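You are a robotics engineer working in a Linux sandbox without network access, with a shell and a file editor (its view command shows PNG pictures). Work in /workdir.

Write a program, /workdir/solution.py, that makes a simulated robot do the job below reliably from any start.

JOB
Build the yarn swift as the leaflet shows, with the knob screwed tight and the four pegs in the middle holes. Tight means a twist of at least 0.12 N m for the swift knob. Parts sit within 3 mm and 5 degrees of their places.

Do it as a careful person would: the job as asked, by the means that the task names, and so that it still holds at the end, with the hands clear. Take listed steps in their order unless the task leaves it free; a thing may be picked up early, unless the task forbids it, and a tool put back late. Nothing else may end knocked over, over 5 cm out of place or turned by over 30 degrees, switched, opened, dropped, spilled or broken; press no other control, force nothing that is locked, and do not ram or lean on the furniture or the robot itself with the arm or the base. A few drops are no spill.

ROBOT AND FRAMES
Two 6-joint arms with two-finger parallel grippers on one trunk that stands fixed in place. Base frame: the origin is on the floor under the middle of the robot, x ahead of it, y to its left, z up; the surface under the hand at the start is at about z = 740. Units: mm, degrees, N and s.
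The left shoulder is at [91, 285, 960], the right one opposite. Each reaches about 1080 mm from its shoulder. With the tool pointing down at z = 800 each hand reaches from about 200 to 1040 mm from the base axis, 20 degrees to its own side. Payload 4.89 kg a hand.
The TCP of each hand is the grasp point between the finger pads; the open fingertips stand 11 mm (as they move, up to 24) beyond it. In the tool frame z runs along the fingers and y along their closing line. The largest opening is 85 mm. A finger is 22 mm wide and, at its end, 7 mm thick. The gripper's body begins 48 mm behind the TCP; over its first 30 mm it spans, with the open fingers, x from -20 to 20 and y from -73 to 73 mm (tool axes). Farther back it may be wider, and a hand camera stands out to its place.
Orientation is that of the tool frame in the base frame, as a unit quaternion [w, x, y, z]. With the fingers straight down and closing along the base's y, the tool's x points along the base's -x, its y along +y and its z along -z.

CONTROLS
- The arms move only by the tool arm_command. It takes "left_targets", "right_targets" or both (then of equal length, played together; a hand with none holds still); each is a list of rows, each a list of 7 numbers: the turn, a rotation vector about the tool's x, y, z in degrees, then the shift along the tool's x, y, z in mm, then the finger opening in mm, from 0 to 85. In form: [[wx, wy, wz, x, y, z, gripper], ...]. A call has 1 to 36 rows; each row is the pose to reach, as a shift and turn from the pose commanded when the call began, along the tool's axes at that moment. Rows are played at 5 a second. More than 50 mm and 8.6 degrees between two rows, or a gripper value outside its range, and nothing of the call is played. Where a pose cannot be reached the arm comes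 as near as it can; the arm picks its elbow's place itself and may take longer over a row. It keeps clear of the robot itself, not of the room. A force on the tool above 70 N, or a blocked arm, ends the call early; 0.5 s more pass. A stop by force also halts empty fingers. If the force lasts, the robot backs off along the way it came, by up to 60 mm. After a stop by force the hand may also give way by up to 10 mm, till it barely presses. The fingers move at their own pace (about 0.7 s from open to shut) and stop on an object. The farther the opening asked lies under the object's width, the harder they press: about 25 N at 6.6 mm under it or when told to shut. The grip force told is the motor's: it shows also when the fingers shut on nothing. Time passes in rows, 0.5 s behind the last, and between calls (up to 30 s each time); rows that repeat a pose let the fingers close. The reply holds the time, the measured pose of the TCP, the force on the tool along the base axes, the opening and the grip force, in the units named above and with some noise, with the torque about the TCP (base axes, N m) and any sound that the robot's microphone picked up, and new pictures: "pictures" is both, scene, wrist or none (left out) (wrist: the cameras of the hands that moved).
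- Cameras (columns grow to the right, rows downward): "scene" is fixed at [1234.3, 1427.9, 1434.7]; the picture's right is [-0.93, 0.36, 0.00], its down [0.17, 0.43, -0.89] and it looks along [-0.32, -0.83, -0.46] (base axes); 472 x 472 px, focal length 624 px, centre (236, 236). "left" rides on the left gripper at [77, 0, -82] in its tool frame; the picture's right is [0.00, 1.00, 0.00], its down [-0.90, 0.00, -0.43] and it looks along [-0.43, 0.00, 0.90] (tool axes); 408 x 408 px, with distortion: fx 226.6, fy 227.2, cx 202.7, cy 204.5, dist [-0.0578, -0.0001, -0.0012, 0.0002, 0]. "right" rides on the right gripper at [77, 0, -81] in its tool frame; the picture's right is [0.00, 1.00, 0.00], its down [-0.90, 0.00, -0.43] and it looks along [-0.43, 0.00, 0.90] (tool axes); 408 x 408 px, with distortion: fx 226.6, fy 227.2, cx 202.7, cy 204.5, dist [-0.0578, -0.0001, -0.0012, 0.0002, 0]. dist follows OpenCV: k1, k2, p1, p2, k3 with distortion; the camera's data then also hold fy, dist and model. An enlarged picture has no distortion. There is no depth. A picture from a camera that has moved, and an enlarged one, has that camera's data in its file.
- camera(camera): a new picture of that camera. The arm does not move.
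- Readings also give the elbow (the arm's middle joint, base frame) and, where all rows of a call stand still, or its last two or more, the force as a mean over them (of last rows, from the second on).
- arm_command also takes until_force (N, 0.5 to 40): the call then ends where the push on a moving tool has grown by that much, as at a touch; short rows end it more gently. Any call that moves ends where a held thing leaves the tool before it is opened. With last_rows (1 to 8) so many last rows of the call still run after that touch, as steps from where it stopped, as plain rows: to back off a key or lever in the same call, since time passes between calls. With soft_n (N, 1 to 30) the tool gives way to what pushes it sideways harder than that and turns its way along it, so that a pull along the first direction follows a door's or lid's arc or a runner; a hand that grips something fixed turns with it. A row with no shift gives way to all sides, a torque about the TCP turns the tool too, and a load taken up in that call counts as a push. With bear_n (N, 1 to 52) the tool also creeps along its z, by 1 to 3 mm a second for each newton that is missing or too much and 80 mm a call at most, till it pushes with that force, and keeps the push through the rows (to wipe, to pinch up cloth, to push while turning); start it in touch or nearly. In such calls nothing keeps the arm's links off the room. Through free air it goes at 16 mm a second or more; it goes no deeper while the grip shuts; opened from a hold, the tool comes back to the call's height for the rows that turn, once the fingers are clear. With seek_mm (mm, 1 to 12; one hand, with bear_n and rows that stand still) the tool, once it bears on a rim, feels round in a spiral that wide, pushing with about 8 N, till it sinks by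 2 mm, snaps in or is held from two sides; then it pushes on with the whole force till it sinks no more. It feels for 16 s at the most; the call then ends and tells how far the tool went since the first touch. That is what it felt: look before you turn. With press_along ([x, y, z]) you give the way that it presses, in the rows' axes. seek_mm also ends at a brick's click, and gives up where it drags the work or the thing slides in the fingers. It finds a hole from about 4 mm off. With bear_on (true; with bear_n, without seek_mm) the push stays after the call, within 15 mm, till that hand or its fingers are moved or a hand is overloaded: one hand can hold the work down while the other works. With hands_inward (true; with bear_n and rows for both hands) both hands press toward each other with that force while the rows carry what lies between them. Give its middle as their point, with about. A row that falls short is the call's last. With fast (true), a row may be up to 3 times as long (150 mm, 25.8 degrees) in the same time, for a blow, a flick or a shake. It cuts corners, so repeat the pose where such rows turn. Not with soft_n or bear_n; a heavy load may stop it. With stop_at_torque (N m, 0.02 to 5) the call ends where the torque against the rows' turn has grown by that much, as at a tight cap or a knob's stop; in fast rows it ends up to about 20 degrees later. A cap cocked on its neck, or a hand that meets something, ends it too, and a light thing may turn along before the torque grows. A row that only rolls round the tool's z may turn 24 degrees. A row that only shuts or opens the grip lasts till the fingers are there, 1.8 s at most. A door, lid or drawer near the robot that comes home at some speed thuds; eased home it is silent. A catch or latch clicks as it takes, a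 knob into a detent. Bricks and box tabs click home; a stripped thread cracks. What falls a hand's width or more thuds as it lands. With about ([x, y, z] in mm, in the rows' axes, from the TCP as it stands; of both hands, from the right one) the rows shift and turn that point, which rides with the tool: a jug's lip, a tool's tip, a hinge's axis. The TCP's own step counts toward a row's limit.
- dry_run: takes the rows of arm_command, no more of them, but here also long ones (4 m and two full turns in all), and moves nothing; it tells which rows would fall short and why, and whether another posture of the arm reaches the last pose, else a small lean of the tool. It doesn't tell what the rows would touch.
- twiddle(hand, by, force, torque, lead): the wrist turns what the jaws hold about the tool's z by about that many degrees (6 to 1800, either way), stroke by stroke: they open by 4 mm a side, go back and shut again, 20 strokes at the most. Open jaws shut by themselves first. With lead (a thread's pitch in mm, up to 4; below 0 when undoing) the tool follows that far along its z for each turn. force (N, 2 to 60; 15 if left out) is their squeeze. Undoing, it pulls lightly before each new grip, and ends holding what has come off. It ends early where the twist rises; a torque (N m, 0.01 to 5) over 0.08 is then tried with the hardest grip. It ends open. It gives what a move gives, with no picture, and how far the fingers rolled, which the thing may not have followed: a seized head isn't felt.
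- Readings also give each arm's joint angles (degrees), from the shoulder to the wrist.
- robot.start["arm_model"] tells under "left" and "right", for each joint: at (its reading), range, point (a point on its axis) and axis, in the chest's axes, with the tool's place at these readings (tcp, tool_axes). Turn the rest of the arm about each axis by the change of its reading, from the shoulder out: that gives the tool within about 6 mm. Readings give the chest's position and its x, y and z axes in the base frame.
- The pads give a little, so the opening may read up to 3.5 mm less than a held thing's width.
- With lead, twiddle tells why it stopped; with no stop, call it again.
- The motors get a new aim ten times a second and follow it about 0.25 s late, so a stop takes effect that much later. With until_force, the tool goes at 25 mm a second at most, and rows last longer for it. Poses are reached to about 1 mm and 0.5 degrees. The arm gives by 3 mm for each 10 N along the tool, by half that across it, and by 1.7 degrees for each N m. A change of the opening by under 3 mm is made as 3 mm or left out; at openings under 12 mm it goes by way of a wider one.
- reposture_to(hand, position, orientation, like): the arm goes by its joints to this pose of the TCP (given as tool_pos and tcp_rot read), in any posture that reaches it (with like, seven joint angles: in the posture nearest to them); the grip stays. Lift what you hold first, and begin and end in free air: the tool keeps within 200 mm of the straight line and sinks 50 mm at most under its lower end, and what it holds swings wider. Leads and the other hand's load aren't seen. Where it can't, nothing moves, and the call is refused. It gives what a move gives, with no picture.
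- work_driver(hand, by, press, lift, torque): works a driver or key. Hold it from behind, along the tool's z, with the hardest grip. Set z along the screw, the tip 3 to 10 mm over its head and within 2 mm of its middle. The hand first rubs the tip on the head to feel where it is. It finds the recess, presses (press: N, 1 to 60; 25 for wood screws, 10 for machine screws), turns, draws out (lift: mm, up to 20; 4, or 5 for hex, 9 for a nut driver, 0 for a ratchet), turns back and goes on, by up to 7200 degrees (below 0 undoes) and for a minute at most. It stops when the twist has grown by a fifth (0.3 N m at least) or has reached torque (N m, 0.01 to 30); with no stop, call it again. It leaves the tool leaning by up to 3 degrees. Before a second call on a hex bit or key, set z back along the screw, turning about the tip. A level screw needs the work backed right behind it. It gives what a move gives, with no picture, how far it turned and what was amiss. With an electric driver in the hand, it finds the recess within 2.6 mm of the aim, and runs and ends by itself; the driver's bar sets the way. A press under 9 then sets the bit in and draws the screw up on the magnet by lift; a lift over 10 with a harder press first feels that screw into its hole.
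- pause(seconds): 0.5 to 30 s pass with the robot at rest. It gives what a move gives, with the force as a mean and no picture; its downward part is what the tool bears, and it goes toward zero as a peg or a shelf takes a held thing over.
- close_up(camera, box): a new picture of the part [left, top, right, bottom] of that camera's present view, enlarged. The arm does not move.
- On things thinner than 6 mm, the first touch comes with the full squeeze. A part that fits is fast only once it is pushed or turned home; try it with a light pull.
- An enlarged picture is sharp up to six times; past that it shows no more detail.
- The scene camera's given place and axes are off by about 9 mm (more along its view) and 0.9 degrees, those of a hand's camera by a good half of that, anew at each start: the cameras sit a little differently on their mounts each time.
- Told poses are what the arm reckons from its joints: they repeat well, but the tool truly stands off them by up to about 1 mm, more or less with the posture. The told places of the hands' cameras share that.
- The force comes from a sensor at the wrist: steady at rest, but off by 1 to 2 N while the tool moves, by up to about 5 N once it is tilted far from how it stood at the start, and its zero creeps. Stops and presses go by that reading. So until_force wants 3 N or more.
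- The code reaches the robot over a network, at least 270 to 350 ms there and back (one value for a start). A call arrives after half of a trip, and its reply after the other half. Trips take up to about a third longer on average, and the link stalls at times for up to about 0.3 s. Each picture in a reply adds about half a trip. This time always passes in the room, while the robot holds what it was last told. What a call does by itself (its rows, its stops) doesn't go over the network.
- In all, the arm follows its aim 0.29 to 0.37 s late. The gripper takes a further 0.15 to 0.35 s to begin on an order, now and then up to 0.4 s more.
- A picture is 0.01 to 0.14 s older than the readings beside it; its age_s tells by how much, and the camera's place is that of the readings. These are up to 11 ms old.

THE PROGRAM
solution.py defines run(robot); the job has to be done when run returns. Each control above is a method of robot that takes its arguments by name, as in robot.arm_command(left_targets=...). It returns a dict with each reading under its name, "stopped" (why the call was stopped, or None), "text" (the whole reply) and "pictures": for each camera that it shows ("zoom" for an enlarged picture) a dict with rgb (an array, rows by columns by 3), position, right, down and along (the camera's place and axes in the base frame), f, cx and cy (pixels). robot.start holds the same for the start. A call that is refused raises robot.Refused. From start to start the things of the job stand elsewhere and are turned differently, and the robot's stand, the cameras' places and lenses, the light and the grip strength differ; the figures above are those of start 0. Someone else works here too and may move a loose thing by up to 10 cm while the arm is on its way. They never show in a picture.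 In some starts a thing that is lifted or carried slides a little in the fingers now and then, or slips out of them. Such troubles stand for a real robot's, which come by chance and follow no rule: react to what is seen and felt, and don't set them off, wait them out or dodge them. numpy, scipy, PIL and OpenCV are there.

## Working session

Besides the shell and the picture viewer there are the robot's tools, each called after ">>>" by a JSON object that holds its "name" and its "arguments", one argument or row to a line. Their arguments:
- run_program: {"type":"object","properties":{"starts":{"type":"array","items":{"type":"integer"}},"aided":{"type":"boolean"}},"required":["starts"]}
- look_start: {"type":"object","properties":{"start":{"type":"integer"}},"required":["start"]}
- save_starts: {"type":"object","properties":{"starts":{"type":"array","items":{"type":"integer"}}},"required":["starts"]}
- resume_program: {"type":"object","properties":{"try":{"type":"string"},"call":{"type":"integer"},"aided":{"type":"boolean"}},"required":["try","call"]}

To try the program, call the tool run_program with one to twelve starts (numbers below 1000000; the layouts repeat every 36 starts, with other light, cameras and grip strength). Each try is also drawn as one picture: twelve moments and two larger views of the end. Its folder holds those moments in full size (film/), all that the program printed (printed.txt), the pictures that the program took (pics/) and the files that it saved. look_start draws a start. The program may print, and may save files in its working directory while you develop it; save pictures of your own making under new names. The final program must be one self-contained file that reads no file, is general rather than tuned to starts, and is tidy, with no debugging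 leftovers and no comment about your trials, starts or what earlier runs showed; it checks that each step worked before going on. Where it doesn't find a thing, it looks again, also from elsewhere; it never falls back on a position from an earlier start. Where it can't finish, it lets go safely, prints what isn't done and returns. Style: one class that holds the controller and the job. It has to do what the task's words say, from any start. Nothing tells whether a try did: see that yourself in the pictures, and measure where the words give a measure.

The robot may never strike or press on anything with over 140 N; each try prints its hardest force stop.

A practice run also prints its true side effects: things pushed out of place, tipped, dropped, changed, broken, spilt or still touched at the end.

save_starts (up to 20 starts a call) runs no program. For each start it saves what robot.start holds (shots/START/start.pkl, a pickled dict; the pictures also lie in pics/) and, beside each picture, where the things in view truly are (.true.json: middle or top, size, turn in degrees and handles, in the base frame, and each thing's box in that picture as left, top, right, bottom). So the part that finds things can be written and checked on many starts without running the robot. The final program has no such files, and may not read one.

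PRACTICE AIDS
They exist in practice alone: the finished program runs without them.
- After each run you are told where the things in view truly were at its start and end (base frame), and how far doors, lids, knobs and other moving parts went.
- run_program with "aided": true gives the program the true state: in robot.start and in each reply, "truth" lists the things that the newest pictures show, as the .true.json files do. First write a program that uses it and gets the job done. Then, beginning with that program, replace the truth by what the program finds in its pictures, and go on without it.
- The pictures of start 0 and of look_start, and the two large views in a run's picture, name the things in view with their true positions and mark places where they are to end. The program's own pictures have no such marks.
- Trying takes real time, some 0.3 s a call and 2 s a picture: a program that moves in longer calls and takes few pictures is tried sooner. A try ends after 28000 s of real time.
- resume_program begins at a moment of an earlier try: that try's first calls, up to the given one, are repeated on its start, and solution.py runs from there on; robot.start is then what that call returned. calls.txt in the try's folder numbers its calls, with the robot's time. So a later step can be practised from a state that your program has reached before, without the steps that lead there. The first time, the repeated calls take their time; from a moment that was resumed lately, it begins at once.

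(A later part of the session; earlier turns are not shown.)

View /workdir/tmp/a.png

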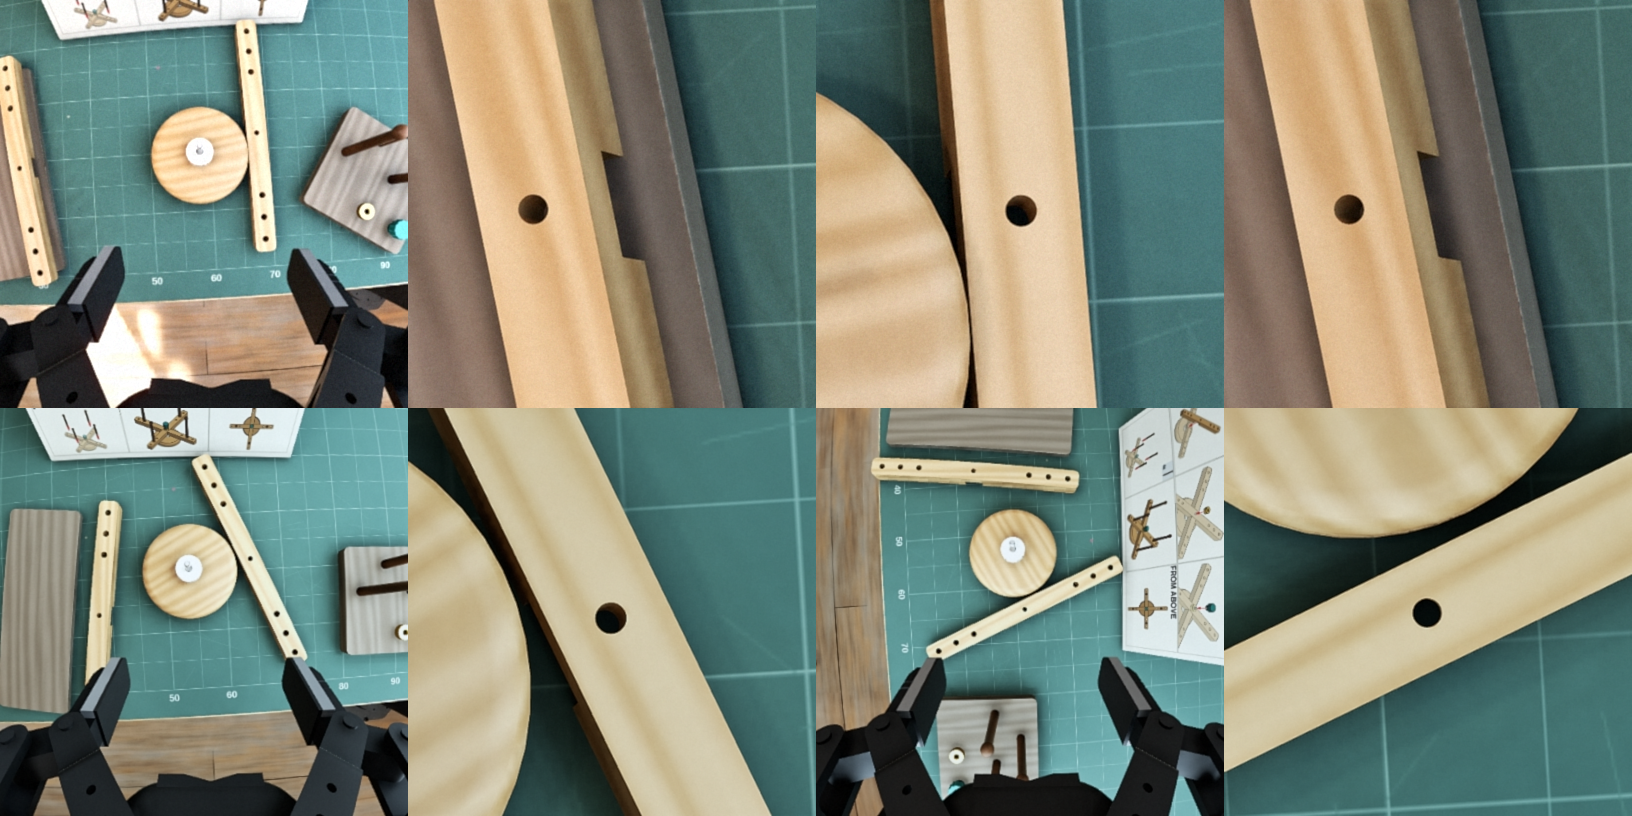

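```bash
cd /workdir && ls && wc -l src/*.py && cat mk.sh && cat src/a_head.py
```

```text
__pycache__
ctx.sh
e1.py
e2.py
e3.py
e4.py
e5.py
e6.py
e7.py
e8.py
ed.py
eng.py
exp.py
final.py
kin.py
lg.sh
lib0.py
lib1.py
mk.sh
mont.py
off.py
pics
runs
shots
solution.py
src
src_v1
src_v2
src_v3
start0
t1.py
t10.py
t11.py
t12.py
t13.py
t14.py
t15.py
t16.py
t17.py
t18.py
t19.py
t2.py
t20.py
t21.py
t22.py
t23.py
t24.py
t25.py
t26.py
t3.py
t4.py
t5.py
t6.py
t7.py
t8.py
t9.py
tmp
v.py
vis0.py
    74 src/a_head.py
   530 src/b_sight.py
   266 src/c_move.py
   996 src/d_job.py
     4 src/e_run.py
    83 src/z_dev.py
  1953 total
#!/bin/bash
# mk.sh [final | 'python dict']
cd /workdir; cat src/a_head.py src/b_sight.py src/c_move.py src/d_job.py src/e_run.py > final.py
if [ "$1" = final ]; then cp final.py solution.py; else python3 - "${1:-dict()}" <<'P'
import sys,pickle
cfg=eval(sys.argv[1])
if 'resume' in cfg:
    run,t=cfg['resume']; d=pickle.load(open(f'runs/{run}/dev.pkl','rb')); s=min(d['snaps'],key=lambda s:abs(s['t']-t))
    print('snap',s['step'],s['again'],s['t'],[l for l in open(f'runs/{run}/calls.txt') if abs(float(l.split()[1])-s['t'])<0.06],s['call'])
    cfg['resume']=pickle.dumps(dict(step=s['step'],again=s['again'],state=s['state'],shoulder=d['shoulder'])).hex()
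open('solution.py','w').write(open('final.py').read()+open('src/z_dev.py').read().replace('__CFG__',repr(cfg)))
P
fi
python3 -m py_compile solution.py && wc -l final.py
"""Builds the yarn swift with the left hand and its camera. Units: mm, degrees, N."""
import itertools
from functools import partial
from types import SimpleNamespace as Record

import cv2
import numpy as np
from scipy import ndimage
from scipy.optimize import least_squares
from scipy.spatial.transform import Rotation

UP = np.array([0.0, 0.0, 1.0])


class SwiftBuilder:
    """Sight, motion and the steps of the leaflet.

    A thing is a record of its kind, place p and axes R. Its origin is the middle of its
    underside (of a peg: the middle of the ball). An attitude of the hand is (yaw, roll, lean);
    with a positive lean the fingers point toward the camera's side.
    """

    ARMS = ('lower arm', 'upper arm')
    HOLES = (-170, -135, -100, 100, 135, 170)
    BALL = [(9.5 * np.cos(a), 9.5 * np.sin(a)) for a in np.linspace(-1.5, 1.5, 17)]
    # Outlines: convex solids as lists of (radius, height), rims as (x, radius, height).
    SOLIDS = {
        'base': [[(74.6, 1.8), (76.15, 20.4), (74.6, 24.7)]],
        'spindle': [[(4, 71.6), (4, 77.4), (2.95, 80)]],
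        'peg': [BALL, [(6.5, -7), (7.9, -105.5)], [(4.5, -105.5), (4.5, -119), (3, -121.5)]],
        'fallen bush': [[(19.9, 0.2), (19.9, 13.8)]],
        'fallen collar': [[(12.85, 0.3), (12.85, 8.7)]],
        'seated peg': [BALL, [(6.5, -7), (7.9, -105.5)]],
        'fallen knob': [[(15.6, 9.5), (15.6, 21.5)], [(9.9, 0), (9.9, 9.5)]],
    }
    RIMS = {
        'bush': [(0, 19.9, 13.8), (0, 4.25, 13.2)],
        'collar': [(0, 12.85, 8.6), (0, 4.25, 8)],
        'knob': [(0, 15, 20.5)],
        'fallen bush': [(0, 19.9, 13.8), (0, 4.25, 13.2)],
        'fallen collar': [(0, 12.85, 8.6), (0, 4.25, 8)],
        'fallen knob': [(0, 15, 21.5), (0, 9.85, 0), (0, 4.2, 0)],
        'arm': [(x, 5.2, 18) for x in HOLES],
        'lower arm': [(x, 5.2, 18) for x in HOLES] + [(0, 4.3, 9)],
        'upper arm': [(x, 5.2, 18) for x in HOLES] + [(0, 4.3, 18)],
    }
    # Length, width and height of each part, and where its underside belongs over the table.
    SIZE = {'base': (152, 152, 32), 'bush': (40, 40, 14), 'collar': (26, 26, 9),
            'knob': (32, 32, 22), 'lower arm': (380, 32, 18), 'upper arm': (380, 32, 18),
            'peg': (19, 19, 0), 'spindle': (8, 8, 80)}
    SEAT = {'bush': 32, 'lower arm': 46, 'upper arm': 46, 'collar': 64, 'knob': 73}
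    SPINDLE = 80
    SHOULDER, TIP = 105.5, 121.5    # of a peg, under the middle of its ball
    SUPPORTS = (20, 0, 9, 32)       # peg board, table, arm board, base
    PITCH, TIGHT = 1.25, 0.2        # the knob's thread, and the twist to give it
    AWKWARD = 25                    # the cost from which on the base had better stand elsewhere
    TRIES = 8

    def __init__(self, robot):
        self.robot = robot
        self.reading = robot.start
        self.shoulder = np.array(robot.start['chest position']) + robot.start['arm_model']['left']['point'][0]
        self.opening = 85.0
        self.mount = np.zeros(6)    # shift and turn of the camera against its told place
        self.table = 740.0
        self.base = None
        self.held = None            # the load, in the tool frame
        self.taken_at = None        # the pose of the hand where it took the load
        self.loose = {}             # parts that wait, where they were last seen
        self.pegs = []              # pegs that stand in their board
        self.built = {}             # parts on the spindle
        self.seated = {}            # pegs in the arms, by (arm, side)
        self.leaflet = np.zeros((0, 3))
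        self.bumps = []             # where the fingertips met something unforeseen
```

```bash
cd /workdir && cat src/b_sight.py
```

```text
    # ------------------------------------------------------------------ geometry

    @staticmethod
    def heading(yaw):
        return np.array([np.cos(np.radians(yaw)), np.sin(np.radians(yaw)), 0.0])

    @staticmethod
    def bearing(vector):
        return np.degrees(np.arctan2(vector[1], vector[0]))

    @staticmethod
    def turned(yaw, tilt=0):
        return Rotation.from_euler('ZY', [yaw, -tilt], degrees=True).as_matrix()

    @staticmethod
    def axes(attitude):
        yaw, roll, lean = attitude
        return Rotation.from_euler('ZXY', [yaw, roll, lean + 180], degrees=True).as_matrix()

    @staticmethod
    def ring(radius, height, x=0.0, count=48):
        a = np.arange(count) * 2 * np.pi / count
        return np.stack([x + radius * np.cos(a), radius * np.sin(a), np.full(count, height)], 1)

    @staticmethod
    def corners(box):
        return np.array(list(itertools.product(*box)), float)

    @staticmethod
    def fingertip(gap):
        """How far the fingertips stand beyond the TCP at this opening."""
        return 57.15 * np.sqrt(1 - (gap / 114.3 - 0.1028) ** 2) - 32.85

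    def thing(self, kind, p, R=np.eye(3)):
        return Record(kind=kind, p=np.array(p, float), R=R)

    def pointing(self, kind, p, down):
        """A thing whose axis, from its top to its underside, runs along down."""
        tilt = np.degrees(np.arctan2(np.hypot(*down[:2]), -down[2]))
        return self.thing(kind, p, self.turned(self.bearing(down), tilt))

    def arm_along(self, kind, middle, way):
        R = self.turned(self.bearing(way), np.degrees(np.arctan2(way[2], np.hypot(*way[:2]))))
        return self.thing(kind, middle - 9 * R[:, 2], R)

    @staticmethod
    def apart(thing, other):
        return np.linalg.norm((thing.p - other.p)[:2])

    @staticmethod
    def tilt(thing):
        return np.degrees(np.arccos(np.clip(thing.R[2, 2], -1, 1)))

    def box(self, kind):
        length, width, height = self.SIZE[kind]
        heights = (-self.TIP, 9.5) if kind == 'peg' else (0, height)
        return (-length / 2, length / 2), (-width / 2, width / 2), heights

    def middle(self, thing):
        return thing.p + np.mean(self.box(thing.kind)[2]) * thing.R[:, 2]

    def in_hand(self):
        """The held thing in the base frame."""
        p, R = self.pose()
        return self.thing(self.held.kind, p + R @ self.held.p, R @ self.held.R)

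    def note_in_hand(self, thing):
        p, R = self.pose()
        self.held = self.thing(thing.kind, R.T @ (thing.p - p), R.T @ thing.R)

    # ------------------------------------------------------------------ pictures

    def look(self):
        return self.prepared(self.robot.camera(camera='left')['pictures']['left'])

    def enlarge(self, pic, point, radius):
        """A close-up of the ball of this radius round a point of the present view."""
        size = len(pic['rgb'])
        half = float(np.clip(radius * self.scale(pic, point), 34, 130))
        u, v = np.clip(self.project(pic, point), half, size - half)
        box = [int(round(edge)) for edge in (u - half, v - half, u + half, v + half)]
        return self.prepared(self.robot.close_up(camera='left', box=box)['pictures']['zoom'])

    def prepared(self, pic):
        """The picture with what belongs to it: camera axes, hand pose, opening and load."""
        u, _, vt = np.linalg.svd(np.array([pic['right'], pic['down'], pic['along']], float))
        return dict(pic, axes=u @ vt, pose=self.pose(), gap=self.gap(),
                    load=self.in_hand() if self.held else None,
                    smooth=cv2.GaussianBlur(pic['rgb'].astype(np.float32), (0, 0), 0.8))

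    def camera(self, pic, mount=None):
        """True place and axes of the camera, given the shift and turn it has on its mount."""
        mount = self.mount if mount is None else mount
        turn = Rotation.from_rotvec(mount[3:], degrees=True).as_matrix()
        return pic['position'] + pic['axes'].T @ mount[:3], turn @ pic['axes']

    def project(self, pic, points, mount=None):
        eye, axes = self.camera(pic, mount)
        v = (points - eye) @ axes.T
        depth = np.maximum(v[..., 2], 1)
        x, y = np.clip(v[..., 0] / depth, -2, 2), np.clip(v[..., 1] / depth, -2, 2)
        if 'dist' in pic:
            k1, k2, p1, p2, k3 = pic['dist']
            r = x * x + y * y
            near = np.minimum(r, 2.5)
            k = 1 + near * (k1 + near * (k2 + near * k3))
            x, y = (x * k + 2 * p1 * x * y + p2 * (r + 2 * x * x),
                    y * k + 2 * p2 * x * y + p1 * (r + 2 * y * y))
        return np.stack([pic['cx'] + pic['f'] * x, pic['cy'] + pic.get('fy', pic['f']) * y], -1) - 0.5

    def scale(self, pic, point):
        """Pixels to the millimetre at a point."""
        eye, axes = self.camera(pic)
        return pic['f'] / max((point - eye) @ axes[2], 40)

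    def at_height(self, pic, point, z):
        """The point at height z that the picture shows in the same place."""
        eye = self.camera(pic)[0]
        return eye + (point - eye) * (z - eye[2]) / (point[..., 2:] - eye[2])

    def unhidden(self, pic, with_load=True):
        """Mask of the pixels that neither the hand nor its load covers."""
        p, R = pic['pose']
        half, tip = pic['gap'] / 2, self.fingertip(pic['gap'])
        finger = self.corners([(-11.5, 11.5), (half, half + 14), (tip - 39, tip + 0.5)])
        links = np.vstack([self.corners([(-14, 19), (half + 3, half + 24), (tip - 39, tip - 42)]),
                           self.corners([(-14, 20), (max(half - 20, 6), half + 36), (-52, -60)])])
        palm = self.corners([(-15, 15), (0, 45), (-52, -60)])
        clouds = [p + (c * [1, side, 1]) @ R.T for c in (finger, links, palm) for side in (1, -1)]
        if with_load and pic['load']:
            load = pic['load']
            cloud = self.corners(self.box(load.kind))
            clouds.append(load.p + np.vstack([cloud * [k, 1, 1] for k in (1, 0.6, 0.3)]) @ load.R.T)
        mask = np.ones(pic['rgb'].shape[:2], np.uint8)
        for cloud in clouds + pic.get('covers', []):
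            cv2.fillConvexPoly(mask, cv2.convexHull(self.project(pic, cloud).round().astype(np.int32)), 0)
        return cv2.erode(mask, np.ones((5, 5), np.uint8), borderValue=0)

    @staticmethod
    def sample(image, uv):
        uv = uv.astype(np.float32)
        return cv2.remap(image, uv[..., 0], uv[..., 1], cv2.INTER_LINEAR)

    def plan_view(self, pic, z, pitch):
        """The picture laid on a level plane: grid points, their colours, and which are seen."""
        eye, axes = self.camera(pic)
        middle = eye + axes[2] * (z - eye[2]) / axes[2][2]
        steps = np.arange(-1.1 * (eye[2] - z), 1.1 * (eye[2] - z), pitch)
        grid = middle + np.stack(np.meshgrid(steps, steps, [0.0]), -1)[:, :, 0]
        uv = self.project(pic, grid)
        return grid, self.sample(pic['smooth'], uv), self.sample(self.unhidden(pic), uv) > 0

    # ------------------------------------------------------------------ fitting outlines

    def outline(self, pic, kind, p, R, mount=None, held=False):
        """The visible outline, piece by piece, as (points in the thing's frame, pixels, normals)."""
        loops, hulls = [], []
        for solid in self.SOLIDS.get(kind, ()):
            cloud = np.vstack([self.ring(r, z, count=120 if r > 30 else 40) for r, z in solid])
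            uv = self.project(pic, p + cloud @ R.T, mount).astype(np.float32)
            order = cv2.convexHull(uv, returnPoints=False)[:, 0]
            hulls.append(uv[order])
            order = np.r_[order, order[0]]
            way = np.r_[0, np.cumsum(np.linalg.norm(np.diff(uv[order], axis=0), axis=1))]
            at = np.linspace(0, way[-1], int(np.clip(way[-1] / 2, 24, 110)), endpoint=False)
            loops.append(np.stack([np.interp(at, way, column) for column in cloud[order].T], 1))
        eye_height = (self.camera(pic, mount)[0] - p) @ R[:, 2]
        loops += [self.ring(r, z, x, 72 if r > 9 else 24) for x, r, z in self.RIMS.get(kind, ())
                  if (eye_height > z) == (z > 0)]
        mask, pieces = self.unhidden(pic, not held), []
        for index, points in enumerate(loops):
            uv = self.project(pic, p + points @ R.T, mount)
            along = np.roll(uv, -1, 0) - np.roll(uv, 1, 0)
            normal = along[:, ::-1] * [1, -1] / (np.linalg.norm(along, axis=1)[:, None] + 1e-9)
            keep = self.sample(mask, uv[None])[0] > 0
            for other, hull in enumerate(hulls):
                if other != index < len(hulls):
                    keep &= [cv2.pointPolygonTest(hull, tuple(map(float, q)), True) < -1 for q in uv]
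            if keep.sum() >= 8:
                pieces.append((points[keep], uv[keep], normal[keep]))
        if pieces and 'arm' not in kind:
            pieces = [tuple(np.vstack(part) for part in zip(*pieces))]
        return pieces

    @staticmethod
    def edge_image(pic, kind):
        """Bare steel mirrors its surroundings, so it is told by hue more than by brightness."""
        image = pic['smooth']
        return image - 0.7 * image.mean(2, keepdims=True) if kind == 'spindle' else image

    @staticmethod
    def best_shift(image, uv, normal, reach):
        """The whole-pixel shift that lays an outline best on the picture's edges."""
        pad = ((reach + 1, reach + 1), (reach + 1, reach + 1), (0, 0))
        gy, gx = (np.pad(g, pad) for g in np.gradient(cv2.GaussianBlur(image, (0, 0), 1), axis=(0, 1)))
        score = 0
        for (u, v), (nu, nv) in zip(uv.round().astype(int) + 1, normal):
            window = np.s_[v:v + 2 * reach + 1, u:u + 2 * reach + 1]
            across = np.linalg.norm(gx[window] * nu + gy[window] * nv, axis=2)
            along = np.linalg.norm(gy[window] * nu - gx[window] * nv, axis=2)
            edge = np.maximum(across - along, 0)
            score = score + edge / (edge + 8)
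        row, column = np.unravel_index(np.argmax(score), score.shape)
        return np.array([column, row]) - reach

    def edges(self, image, uv, normal, reach):
        """For each outline point: how far along its normal the edge lies, and whether there is one."""
        steps = np.arange(-reach - 1, reach + 1.01, 0.5)
        line = uv[:, None] + steps[None, :, None] * normal[:, None]
        aside = (normal[:, ::-1] * [1, -1])[:, None]
        left, middle, right = (self.sample(image, line + k * aside) for k in (-1, 0, 1))
        profile = (left + middle + right) / 3
        slope = np.linalg.norm(profile[:, 2:] - profile[:, :-2], axis=2)
        peak = np.zeros(slope.shape, bool)
        peak[:, 1:-1] = (slope[:, 1:-1] >= slope[:, :-2]) & (slope[:, 1:-1] >= slope[:, 2:])
        steps, rows = steps[1:-1], np.arange(len(uv))
        best = np.argmax(slope * peak * np.exp(-0.5 * (steps / reach) ** 2), 1).clip(1, len(steps) - 2)
        a, b, c = (slope[rows, best + k] for k in (-1, 0, 1))
        slant = np.linalg.norm(left - right, axis=2)[rows, best + 1] / 2
        found = peak[rows, best] & (b > 4) & (slant < 0.7 * b)
        return steps[best] + (0.25 * (a - c) / np.minimum(a - 2 * b + c, -1e-6)).clip(-0.5, 0.5), found

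    def fit(self, views, thing, spread, slack, held=False, calibrate=False):
        """Lays a thing's outline on one or more views, each a (picture, kind of outline).

        spread tells how far it may lie off (x, y, z and the turns about them, in its own frame),
        slack how far the first, coarse search goes. The answer also holds the share of the outline
        that lies on edges (match, of the worst view), how many pieces of it do (pieces), and the
        length that does, weighted by that share (worth).
        """
        spread = np.r_[spread, np.array([6, 6, 6, 0.7, 0.7, 0.7]) * calibrate]
        free = np.flatnonzero(spread)

        def state(x):
            change = np.zeros(12)
            change[free] = x * spread[free]
            turn = Rotation.from_rotvec(change[3:6], degrees=True).as_matrix()
            return thing.p + thing.R @ change[:3], thing.R @ turn, self.mount + change[6:]

        def misfit(x, targets):
            p, R, mount = state(x)
            gaps = [((self.project(pic, p + points @ R.T, mount) - goal) * normal).sum(1)
                    for pic, points, goal, normal in targets]
            return np.concatenate([g / np.sqrt(1 + abs(g) / 0.6) for g in gaps] + [x])

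        def pieces(x):
            for view, (pic, kind) in enumerate(views):
                for piece in self.outline(pic, kind, *state(x), held):
                    yield (view, pic, self.edge_image(pic, kind), self.scale(pic, thing.p), *piece)

        x = np.zeros(len(free))
        for stage in range(0 if slack else 1, 5):
            targets = []
            for _, pic, image, scale, points, uv, normal in pieces(x):
                if stage == 0:
                    shift = self.best_shift(image, uv, normal, int(min(slack * scale, 110)) + 1)
                    targets.append((pic, points, uv + shift, normal))
                    continue
                reach = max(2.0, min(scale * (1.6, 1.0, 0.7, 0.5)[stage - 1], 10))
                offset, found = self.edges(image, uv, normal, reach)
                targets.append((pic, points[found], (uv + offset[:, None] * normal)[found], normal[found]))
            if len(free):
                x = least_squares(misfit, x, args=(targets,), max_nfev=15).x
        hits, good, length = [[] for _ in views], 0, 0
        for view, _, image, scale, _, uv, normal in pieces(x):
            near = max(0.8, scale * (0.8 if thing.kind == 'knob' else 0.35))
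            offset, found = self.edges(image, uv, normal, 2 * near + 0.5)
            if thing.kind in ('peg', 'arm', *self.ARMS) and found.any():
                offset -= np.clip(np.median(offset[found]), -1.2, 1.2)    # blur makes dark things look smaller
            hit = found & (abs(offset) < near)
            hits[view] += list(hit)
            good += hit.mean() > 0.55
            length += np.linalg.norm(np.diff(uv, axis=0), axis=1).clip(0, 9)[hit[1:]].sum() / scale
        p, R, mount = state(x)
        match = min(np.mean(hit) if len(hit) >= 16 else 0 for hit in hits)
        return Record(kind=thing.kind, p=p, R=R, mount=mount, match=match, pieces=good, worth=match * length)

    # ------------------------------------------------------------------ finding things

    @staticmethod
    def disc_means(image, pitch, inner, outer, sectors=1):
        """Means of the image over the sectors of a ring round each pixel."""
        steps = np.arange(-int(outer / pitch) - 1, int(outer / pitch) + 2) * pitch
        x, y = np.meshgrid(steps, steps)
        inside = (np.hypot(x, y) >= inner) & (np.hypot(x, y) <= outer)
        sector = (np.arctan2(y, x) / (2 * np.pi) * sectors + 0.5) % sectors // 1
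        kernels = [(inside & (sector == k)).astype(np.float32) for k in range(sectors)]
        return np.array([cv2.filter2D(image, -1, kernel / kernel.sum()) for kernel in kernels])

    @staticmethod
    def peaks(score, grid, apart, floor, count):
        rows, columns = np.nonzero((score == ndimage.maximum_filter(score, apart)) & (score > floor))
        order = np.argsort(-score[rows, columns])[:count]
        return grid[rows[order], columns[order]]

    def round_spots(self, pic, kind, z, count):
        """Middles of the likeliest pale round patches of this part's size at height z."""
        radius = self.SIZE[kind][0] / 2
        pitch = radius / 7
        grid, colour, seen = self.plan_view(pic, z, pitch)
        colour = np.sqrt(colour + 10)
        inside = self.disc_means(colour, pitch, 0.55 * radius, 0.9 * radius, 8)
        around = self.disc_means(colour, pitch, 1.12 * radius, 1.45 * radius, 8)
        r, g, _ = np.moveaxis(inside ** 2, 3, 0)
        pale = (r > 0.88 * g) & (r > 100)
        score = np.sort(np.linalg.norm(around - inside, axis=3) * pale, 0)[2:5].mean(0)
        score -= 0.7 * np.linalg.norm(inside.std(0), axis=2) + (pale.sum(0) < 7) * 9
        if kind != 'base':
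            bore = inside.mean(0) - self.disc_means(colour, pitch, 0, 3.5)[0]
            score += np.minimum(bore.mean(2), 3) * (score > 0)
        score *= self.disc_means(seen.astype(np.float32), pitch, 0, 1.3 * radius)[0] > 0.85
        return self.peaks(score, grid, 9, 0.5, count)

    def tinted_spots(self, pic, kind, z, count):
        """Middles of the small patches at height z that stand out most by this part's colour, whatever their shape."""
        _, width, height = self.SIZE[kind]
        pitch = width / 14
        grid, colour, seen = self.plan_view(pic, z, pitch)
        r, g, b = np.moveaxis(np.sqrt(colour + 10), 2, 0)
        tint = {'knob': (g + b) / 2 - r, 'collar': g - b, 'bush': np.minimum(r, b) - 10}[kind]
        around = np.sort(self.disc_means(tint, pitch, 0.65 * width, 0.9 * width, 8), 0)[-2]
        score = self.disc_means(tint, pitch, 0, 0.6 * height)[0] - np.maximum(around, 1)
        score *= self.disc_means(seen.astype(np.float32), pitch, 0, 0.65 * width)[0] > 0.85
        return self.peaks(score, grid, 13, 0.75, count)

    def spot_base(self, pic):
        for spot in self.round_spots(pic, 'base', self.table + 28, 3):
            base = self.fit([(pic, 'base')], self.thing('base', spot - 28 * UP), (20, 20, 8, 0, 0, 0), 15)
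            if base.match > 0.55 and abs(base.p[2] - self.table) < 22:
                return self.thing('base', self.at_height(pic, base.p + 25 * UP, self.table + 25) - 25 * UP)
        return None

    def spot_discs(self, pic, kind):
        """Bushes, collars or knobs that the picture seems to show lying flat, the likeliest first."""
        height, found = self.SIZE[kind][2], []
        spots = self.tinted_spots if kind == 'knob' else self.round_spots
        for spot in spots(pic, kind, self.table + 12 + height, 4):
            disc = self.fit([(pic, kind)], self.thing(kind, spot - height * UP), (8, 8, 10, 0, 0, 0), 6)
            if disc.match > 0.6 and -20 < disc.p[2] - self.table < 85:
                found.append(disc)
        return found

    def disc_guesses(self, pic, kind):
        """Where to look closer for a bush, collar or knob: at those that seem flat, then at patches of its colour."""
        flat = self.spot_discs(pic, kind)
        patches = [self.thing(kind, spot - self.SIZE[kind][2] / 2 * UP)
                   for spot in self.tinted_spots(pic, kind, self.table + 22, 3)]
        return flat + [patch for patch in patches if all(self.apart(patch, disc) > 20 for disc in flat)]

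    def fit_fallen_disc(self, pic, disc):
        """The best fit of a bush, collar or knob that leans or lies tipped over about where this one is."""
        fits = []
        for tilt in (55, 90, 180) if disc.kind == 'knob' else (25, 55, 90):
            for way in range(0, 360, 30 if tilt < 180 else 360):
                guess = self.thing(disc.kind, disc.p, self.turned(way, tilt))
                guess.p += self.middle(disc) - self.middle(guess)
                fits.append(self.fit([(pic, 'fallen ' + disc.kind)], guess, (8, 8, 8, 10, 10, 0), 10))
        return max(fits, key=lambda fit: fit.match * fit.worth)

    def peg_spots(self, pic, z, downs, on_table=None):
        """Likely pegs with their balls at height z, as (ball, way from the ball to the tip)."""
        grid, _, seen = self.plan_view(pic, z + 55 * downs[0][2], 2.5)
        r, g, b = np.moveaxis(pic['smooth'], 2, 0)
        brown = ((r / (g + 1) - 1.06) / 0.17).clip(0, 1) * (r > 1.2 * b) * self.unhidden(pic)
        colour = np.sqrt(pic['smooth'] + 10)
        stations = [(depth, 6.1 + depth / 68, a) for depth in (22, 38, 54, 70, 86, 100) for a in (90, 270)]
        stations += [(0, 9.5, a) for a in range(60, 301, 40)] + [(self.SHOULDER, 6, a) for a in (-30, 30)]
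        depth, radius, angle = np.array(stations).T
        maybe = seen & (self.sample(cv2.blur(brown, (5, 5)), self.project(pic, grid)) > 0.4)
        if on_table:
            maybe &= on_table(self.at_height(pic, grid, self.table)) > 9
        cells = np.flatnonzero(maybe)[:30000]
        score, way = np.zeros(seen.size), np.zeros(seen.size, int)
        for index, down in enumerate(downs if len(cells) else ()):
            balls = grid.reshape(-1, 1, 3)[cells] - 55 * down
            likely = (self.sample(brown, self.project(pic, balls + np.outer([0, 28, 78, 98], down))) > 0.3).sum(1) > 2
            if not likely.any():
                continue
            balls = balls[likely]
            ray = balls - self.camera(pic)[0]
            side = np.cross(down, ray) + 1e-9
            onward = np.cross(ray, side)
            side, onward = (v / np.linalg.norm(v, axis=2, keepdims=True) for v in (side, onward))
            out = np.cos(np.radians(angle))[:, None] * onward + np.sin(np.radians(angle))[:, None] * side
            inner, outer = (self.project(pic, balls + depth[:, None] * down + (radius + k)[:, None] * out)
                            for k in (-2.5, 3))
            step = np.linalg.norm(self.sample(colour, inner) - self.sample(colour, outer), axis=2)
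            value = np.zeros(seen.size)
            value[cells[likely]] = (self.sample(brown, inner) * step / (step + 2)).mean(1)
            way[value > score] = index
            score = np.maximum(score, value)
        spots = self.peaks(score.reshape(seen.shape), np.dstack([grid, way.reshape(seen.shape)]), 11, 0.3, 8)
        return [(spot[:3] - 55 * downs[int(spot[3])], downs[int(spot[3])]) for spot in spots]

    def spot_pegs(self, pic):
        """The pegs that stand in their board."""
        ground, pic, found = self.ground(pic), self.past(pic, self.seated.values()), []
        off_table = self.depth_in(ground, ~(ground.bare | ground.covered))
        for ball, _ in self.peg_spots(pic, self.table + 20 + self.SHOULDER, [-UP]):
            peg = self.fit([(pic, 'seated peg')], self.thing('peg', ball), (6, 6, 1, 0.5, 0.5, 0), 4)
            if peg.match > 0.72 and off_table(peg.p) < 60 and all(self.apart(peg, other) > 25 for other in found):
                found.append(peg)
        return found

    def past(self, pic, things):
        """The picture without the parts of it that these things take up."""
        return dict(pic, covers=[self.cloud(thing) for thing in things])

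    def past_known_things(self, pic, top):
        """The picture without the pegs, and without the swift's arms unless a thing with this top stands over them."""
        arms = [self.built[kind] for kind in self.ARMS if kind in self.built and top < self.table + 100]
        return self.past(pic, [*arms, *self.pegs, *self.seated.values()])

    def fit_fallen_peg(self, pic, peg, thorough=False):
        """The best fit near this peg, taken either way round; but it cannot stand on its ball."""
        guesses = peg, self.pointing('peg', 2 * self.middle(peg) - peg.p, peg.R[:, 2])
        fits = [self.fit([(pic, 'peg')], guess, (8, 8, 8, 6, 6, 0), 8) for guess in guesses]
        if thorough:
            fits += [self.range_peg([pic], fit) for fit in fits if 0.35 < fit.match < 0.85]
        return max(fits, key=lambda fit: fit.worth * (self.tilt(fit) < 155))

    def range_peg(self, pics, peg):
        """The best fit in the pictures, of all the heights and slopes at which the first may show this peg."""
        hinge = np.cross(peg.p - pics[0]['position'], peg.R[:, 2])
        guesses = [peg]
        for height, swing in itertools.product((9.5, 27, 45, 60, 75, 95, 115, 135, 155, 185), range(-60, 61, 15)):
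            ball = self.at_height(pics[0], peg.p, self.table + height)
            down = Rotation.from_rotvec(swing * hinge / np.linalg.norm(hinge), degrees=True).apply(-peg.R[:, 2])
            if -8 < height + self.TIP * down[2] < 110:
                guesses.append(self.pointing('peg', ball, down))
        fits = [self.fit([(pic, 'peg') for pic in pics], guess, (8, 8, 8, 6, 6, 0), 8) for guess in guesses]
        return max(fits, key=lambda fit: fit.worth)

    def spot_fallen_pegs(self, whole):
        """Pegs that lie, lean or stand somewhere on the table, the likeliest first."""
        ground, found = self.ground(whole), []
        on_table = self.depth_in(ground, ground.bare | ground.covered)
        lyings = (9.5, 90), (30, 90), (73, 90), (60, 63), (9.5, 117), (110, 38), (140, 15), (155, 0), (185, 0)
        for height, tilt in lyings:
            pic = self.past_known_things(whole, self.table + height)
            downs = [-self.turned(way, tilt)[:, 2] for way in range(0, 360, 6 if tilt else 360)]
            for ball, down in self.peg_spots(pic, self.table + height, downs, on_table)[:2]:
                peg = self.fit_fallen_peg(pic, self.pointing('peg', ball, down))
                if peg.match > 0.6 and peg.worth > 90 * self.showing(peg) and -15 < peg.p[2] - self.table < 200:
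                    found.append(peg)
        return sorted(found, key=lambda peg: -peg.worth / self.showing(peg))

    def showing(self, peg):
        """About what share of a peg's outline is seen from above."""
        return 0.55 + 0.45 * np.sin(np.radians(self.tilt(peg)))

    def arm_guesses(self, pic, z):
        """Where an arm's two middle holes may be, going by the rows of three holes near height z."""
        grid, colour, seen = self.plan_view(pic, z, 1.5)
        red = np.sqrt(colour[..., 0] + 10)
        depth = np.sort(self.disc_means(red, 1.5, 7.5, 12, 8), 0)[1] - self.disc_means(red, 1.5, 0, 3.5)[0]
        holes, eye = self.peaks(depth * seen, grid, 9, 1.0, 60), self.camera(pic)[0]
        rows = [((first + last) / 2, (last - first) / 70) for first, last in itertools.combinations(holes, 2)
                if 52 < np.linalg.norm(last - first) < 92
                and np.linalg.norm(holes - (first + last) / 2, axis=1).min() < 3]
        for (middle, way), side in itertools.product(rows, (1, -1)):
            apart = np.linalg.norm(middle + np.outer([235, 270, 305], side * way)[:, None] - holes, axis=2)
            index, hole = np.unravel_index(apart.argmin(), apart.shape)
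            if apart.min() < 13:
                way = (holes[hole] - middle) / (235 + 35 * index)
                yield [eye + (end - eye) / np.linalg.norm(way) for end in (middle, middle + 270 * way)]
        pairs = [pair for pair in itertools.combinations(rows, 2) if np.linalg.norm(pair[1][0] - pair[0][0]) > 150]
        for pair, slope in itertools.product(pairs, (0, -0.15, 0.15, -0.3, 0.3)):
            line = self.heading(self.bearing(pair[1][0] - pair[0][0]))
            if all(np.linalg.norm(np.cross(way, line)) < 0.1 for _, way in pair):
                along = line * np.sqrt(1 - slope ** 2) + slope * UP
                ends = [eye + (middle - eye) * abs(along @ line - slope * ((middle - eye) @ line) / (z - eye[2]))
                        / np.linalg.norm(way) for middle, way in pair]
                if np.linalg.norm(ends[1] - ends[0] - 270 * along) < 40:
                    yield ends

    def spot_arms(self, pic, z):
        """The arms whose undersides are near height z."""
        found = []
        for first, last in self.arm_guesses(pic, z + 18):
            way = (last - first) / np.linalg.norm(last - first)
            guess = self.arm_along('arm', (first + last) / 2, way)
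            guess.p -= 9 * guess.R[:, 2]
            if any(abs(arm.R[:, 0] @ way) > 0.9 and self.apart(arm, guess) < 25 for arm in found):
                continue
            for pitch in (0, 5) if way[2] == 0 else (5,):
                arm = self.fit([(pic, 'arm')], guess, (5, 5, 8, 0, pitch, 3), 3)
                if arm.pieces >= 4 and arm.match > 0.7:
                    found.append(arm)
                    break
        return found

    def notch_side(self, pic, arm):
        """Which arm it is: the one with its notch up shows two steps across its top."""
        close = self.enlarge(pic, arm.p + 18 * UP, 45)
        across = np.linspace(-11, 11, 12)
        along = np.arange(-26, 26.1, 0.5)
        top = np.stack(np.meshgrid(along, across, [18.0]), -1)[:, :, 0]
        profile = self.sample(close['smooth'], self.project(close, arm.p + top @ arm.R.T))
        step = np.linalg.norm(np.median(profile[:, 3:] - profile[:, :-3], 0), axis=1)
        at = (along[3:] + along[:-3]) / 2
        steps = [step[abs(at - side * 16.25) < 2].max() for side in (1, -1)]
        return 'lower arm' if min(steps) > 6 and max(steps) > 20 else 'upper arm'

    def ground(self, pic):
        """Grid points on the table's plane, with masks: bare mat, covered by something, and pale."""
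        grid, colour, seen = self.plan_view(pic, self.table, 3)
        green = (colour[..., 1] > 1.07 * colour[..., 0] + 3) & seen
        green = ndimage.binary_opening(green, iterations=2)
        green = ndimage.binary_closing(green, iterations=3) & seen
        labels, count = ndimage.label(green)
        sizes = ndimage.sum(green, labels, range(count + 1))
        green &= sizes[labels] > 500
        table = np.zeros(green.shape, np.uint8)
        if green.any():
            cv2.fillConvexPoly(table, cv2.convexHull(cv2.findNonZero(green.astype(np.uint8))), 1)
        inner = ndimage.binary_erosion(table, iterations=3)
        pale = (colour.min(2) > 0.82 * colour.max(2)) & (colour.min(2) > 130) & seen & ~green
        return Record(grid=grid, bare=green, covered=inner & seen & ~green, pale=pale)

    @staticmethod
    def depth_in(ground, mask):
        """A function that tells how far points lie inside a mask of the ground."""
        depth = 3 * ndimage.distance_transform_edt(mask)

        def at(points):
            cells = ((points - ground.grid[0, 0]) / 3).round().astype(int).clip(0, len(depth) - 1)
            return depth[cells[..., 1], cells[..., 0]]
        return at
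```

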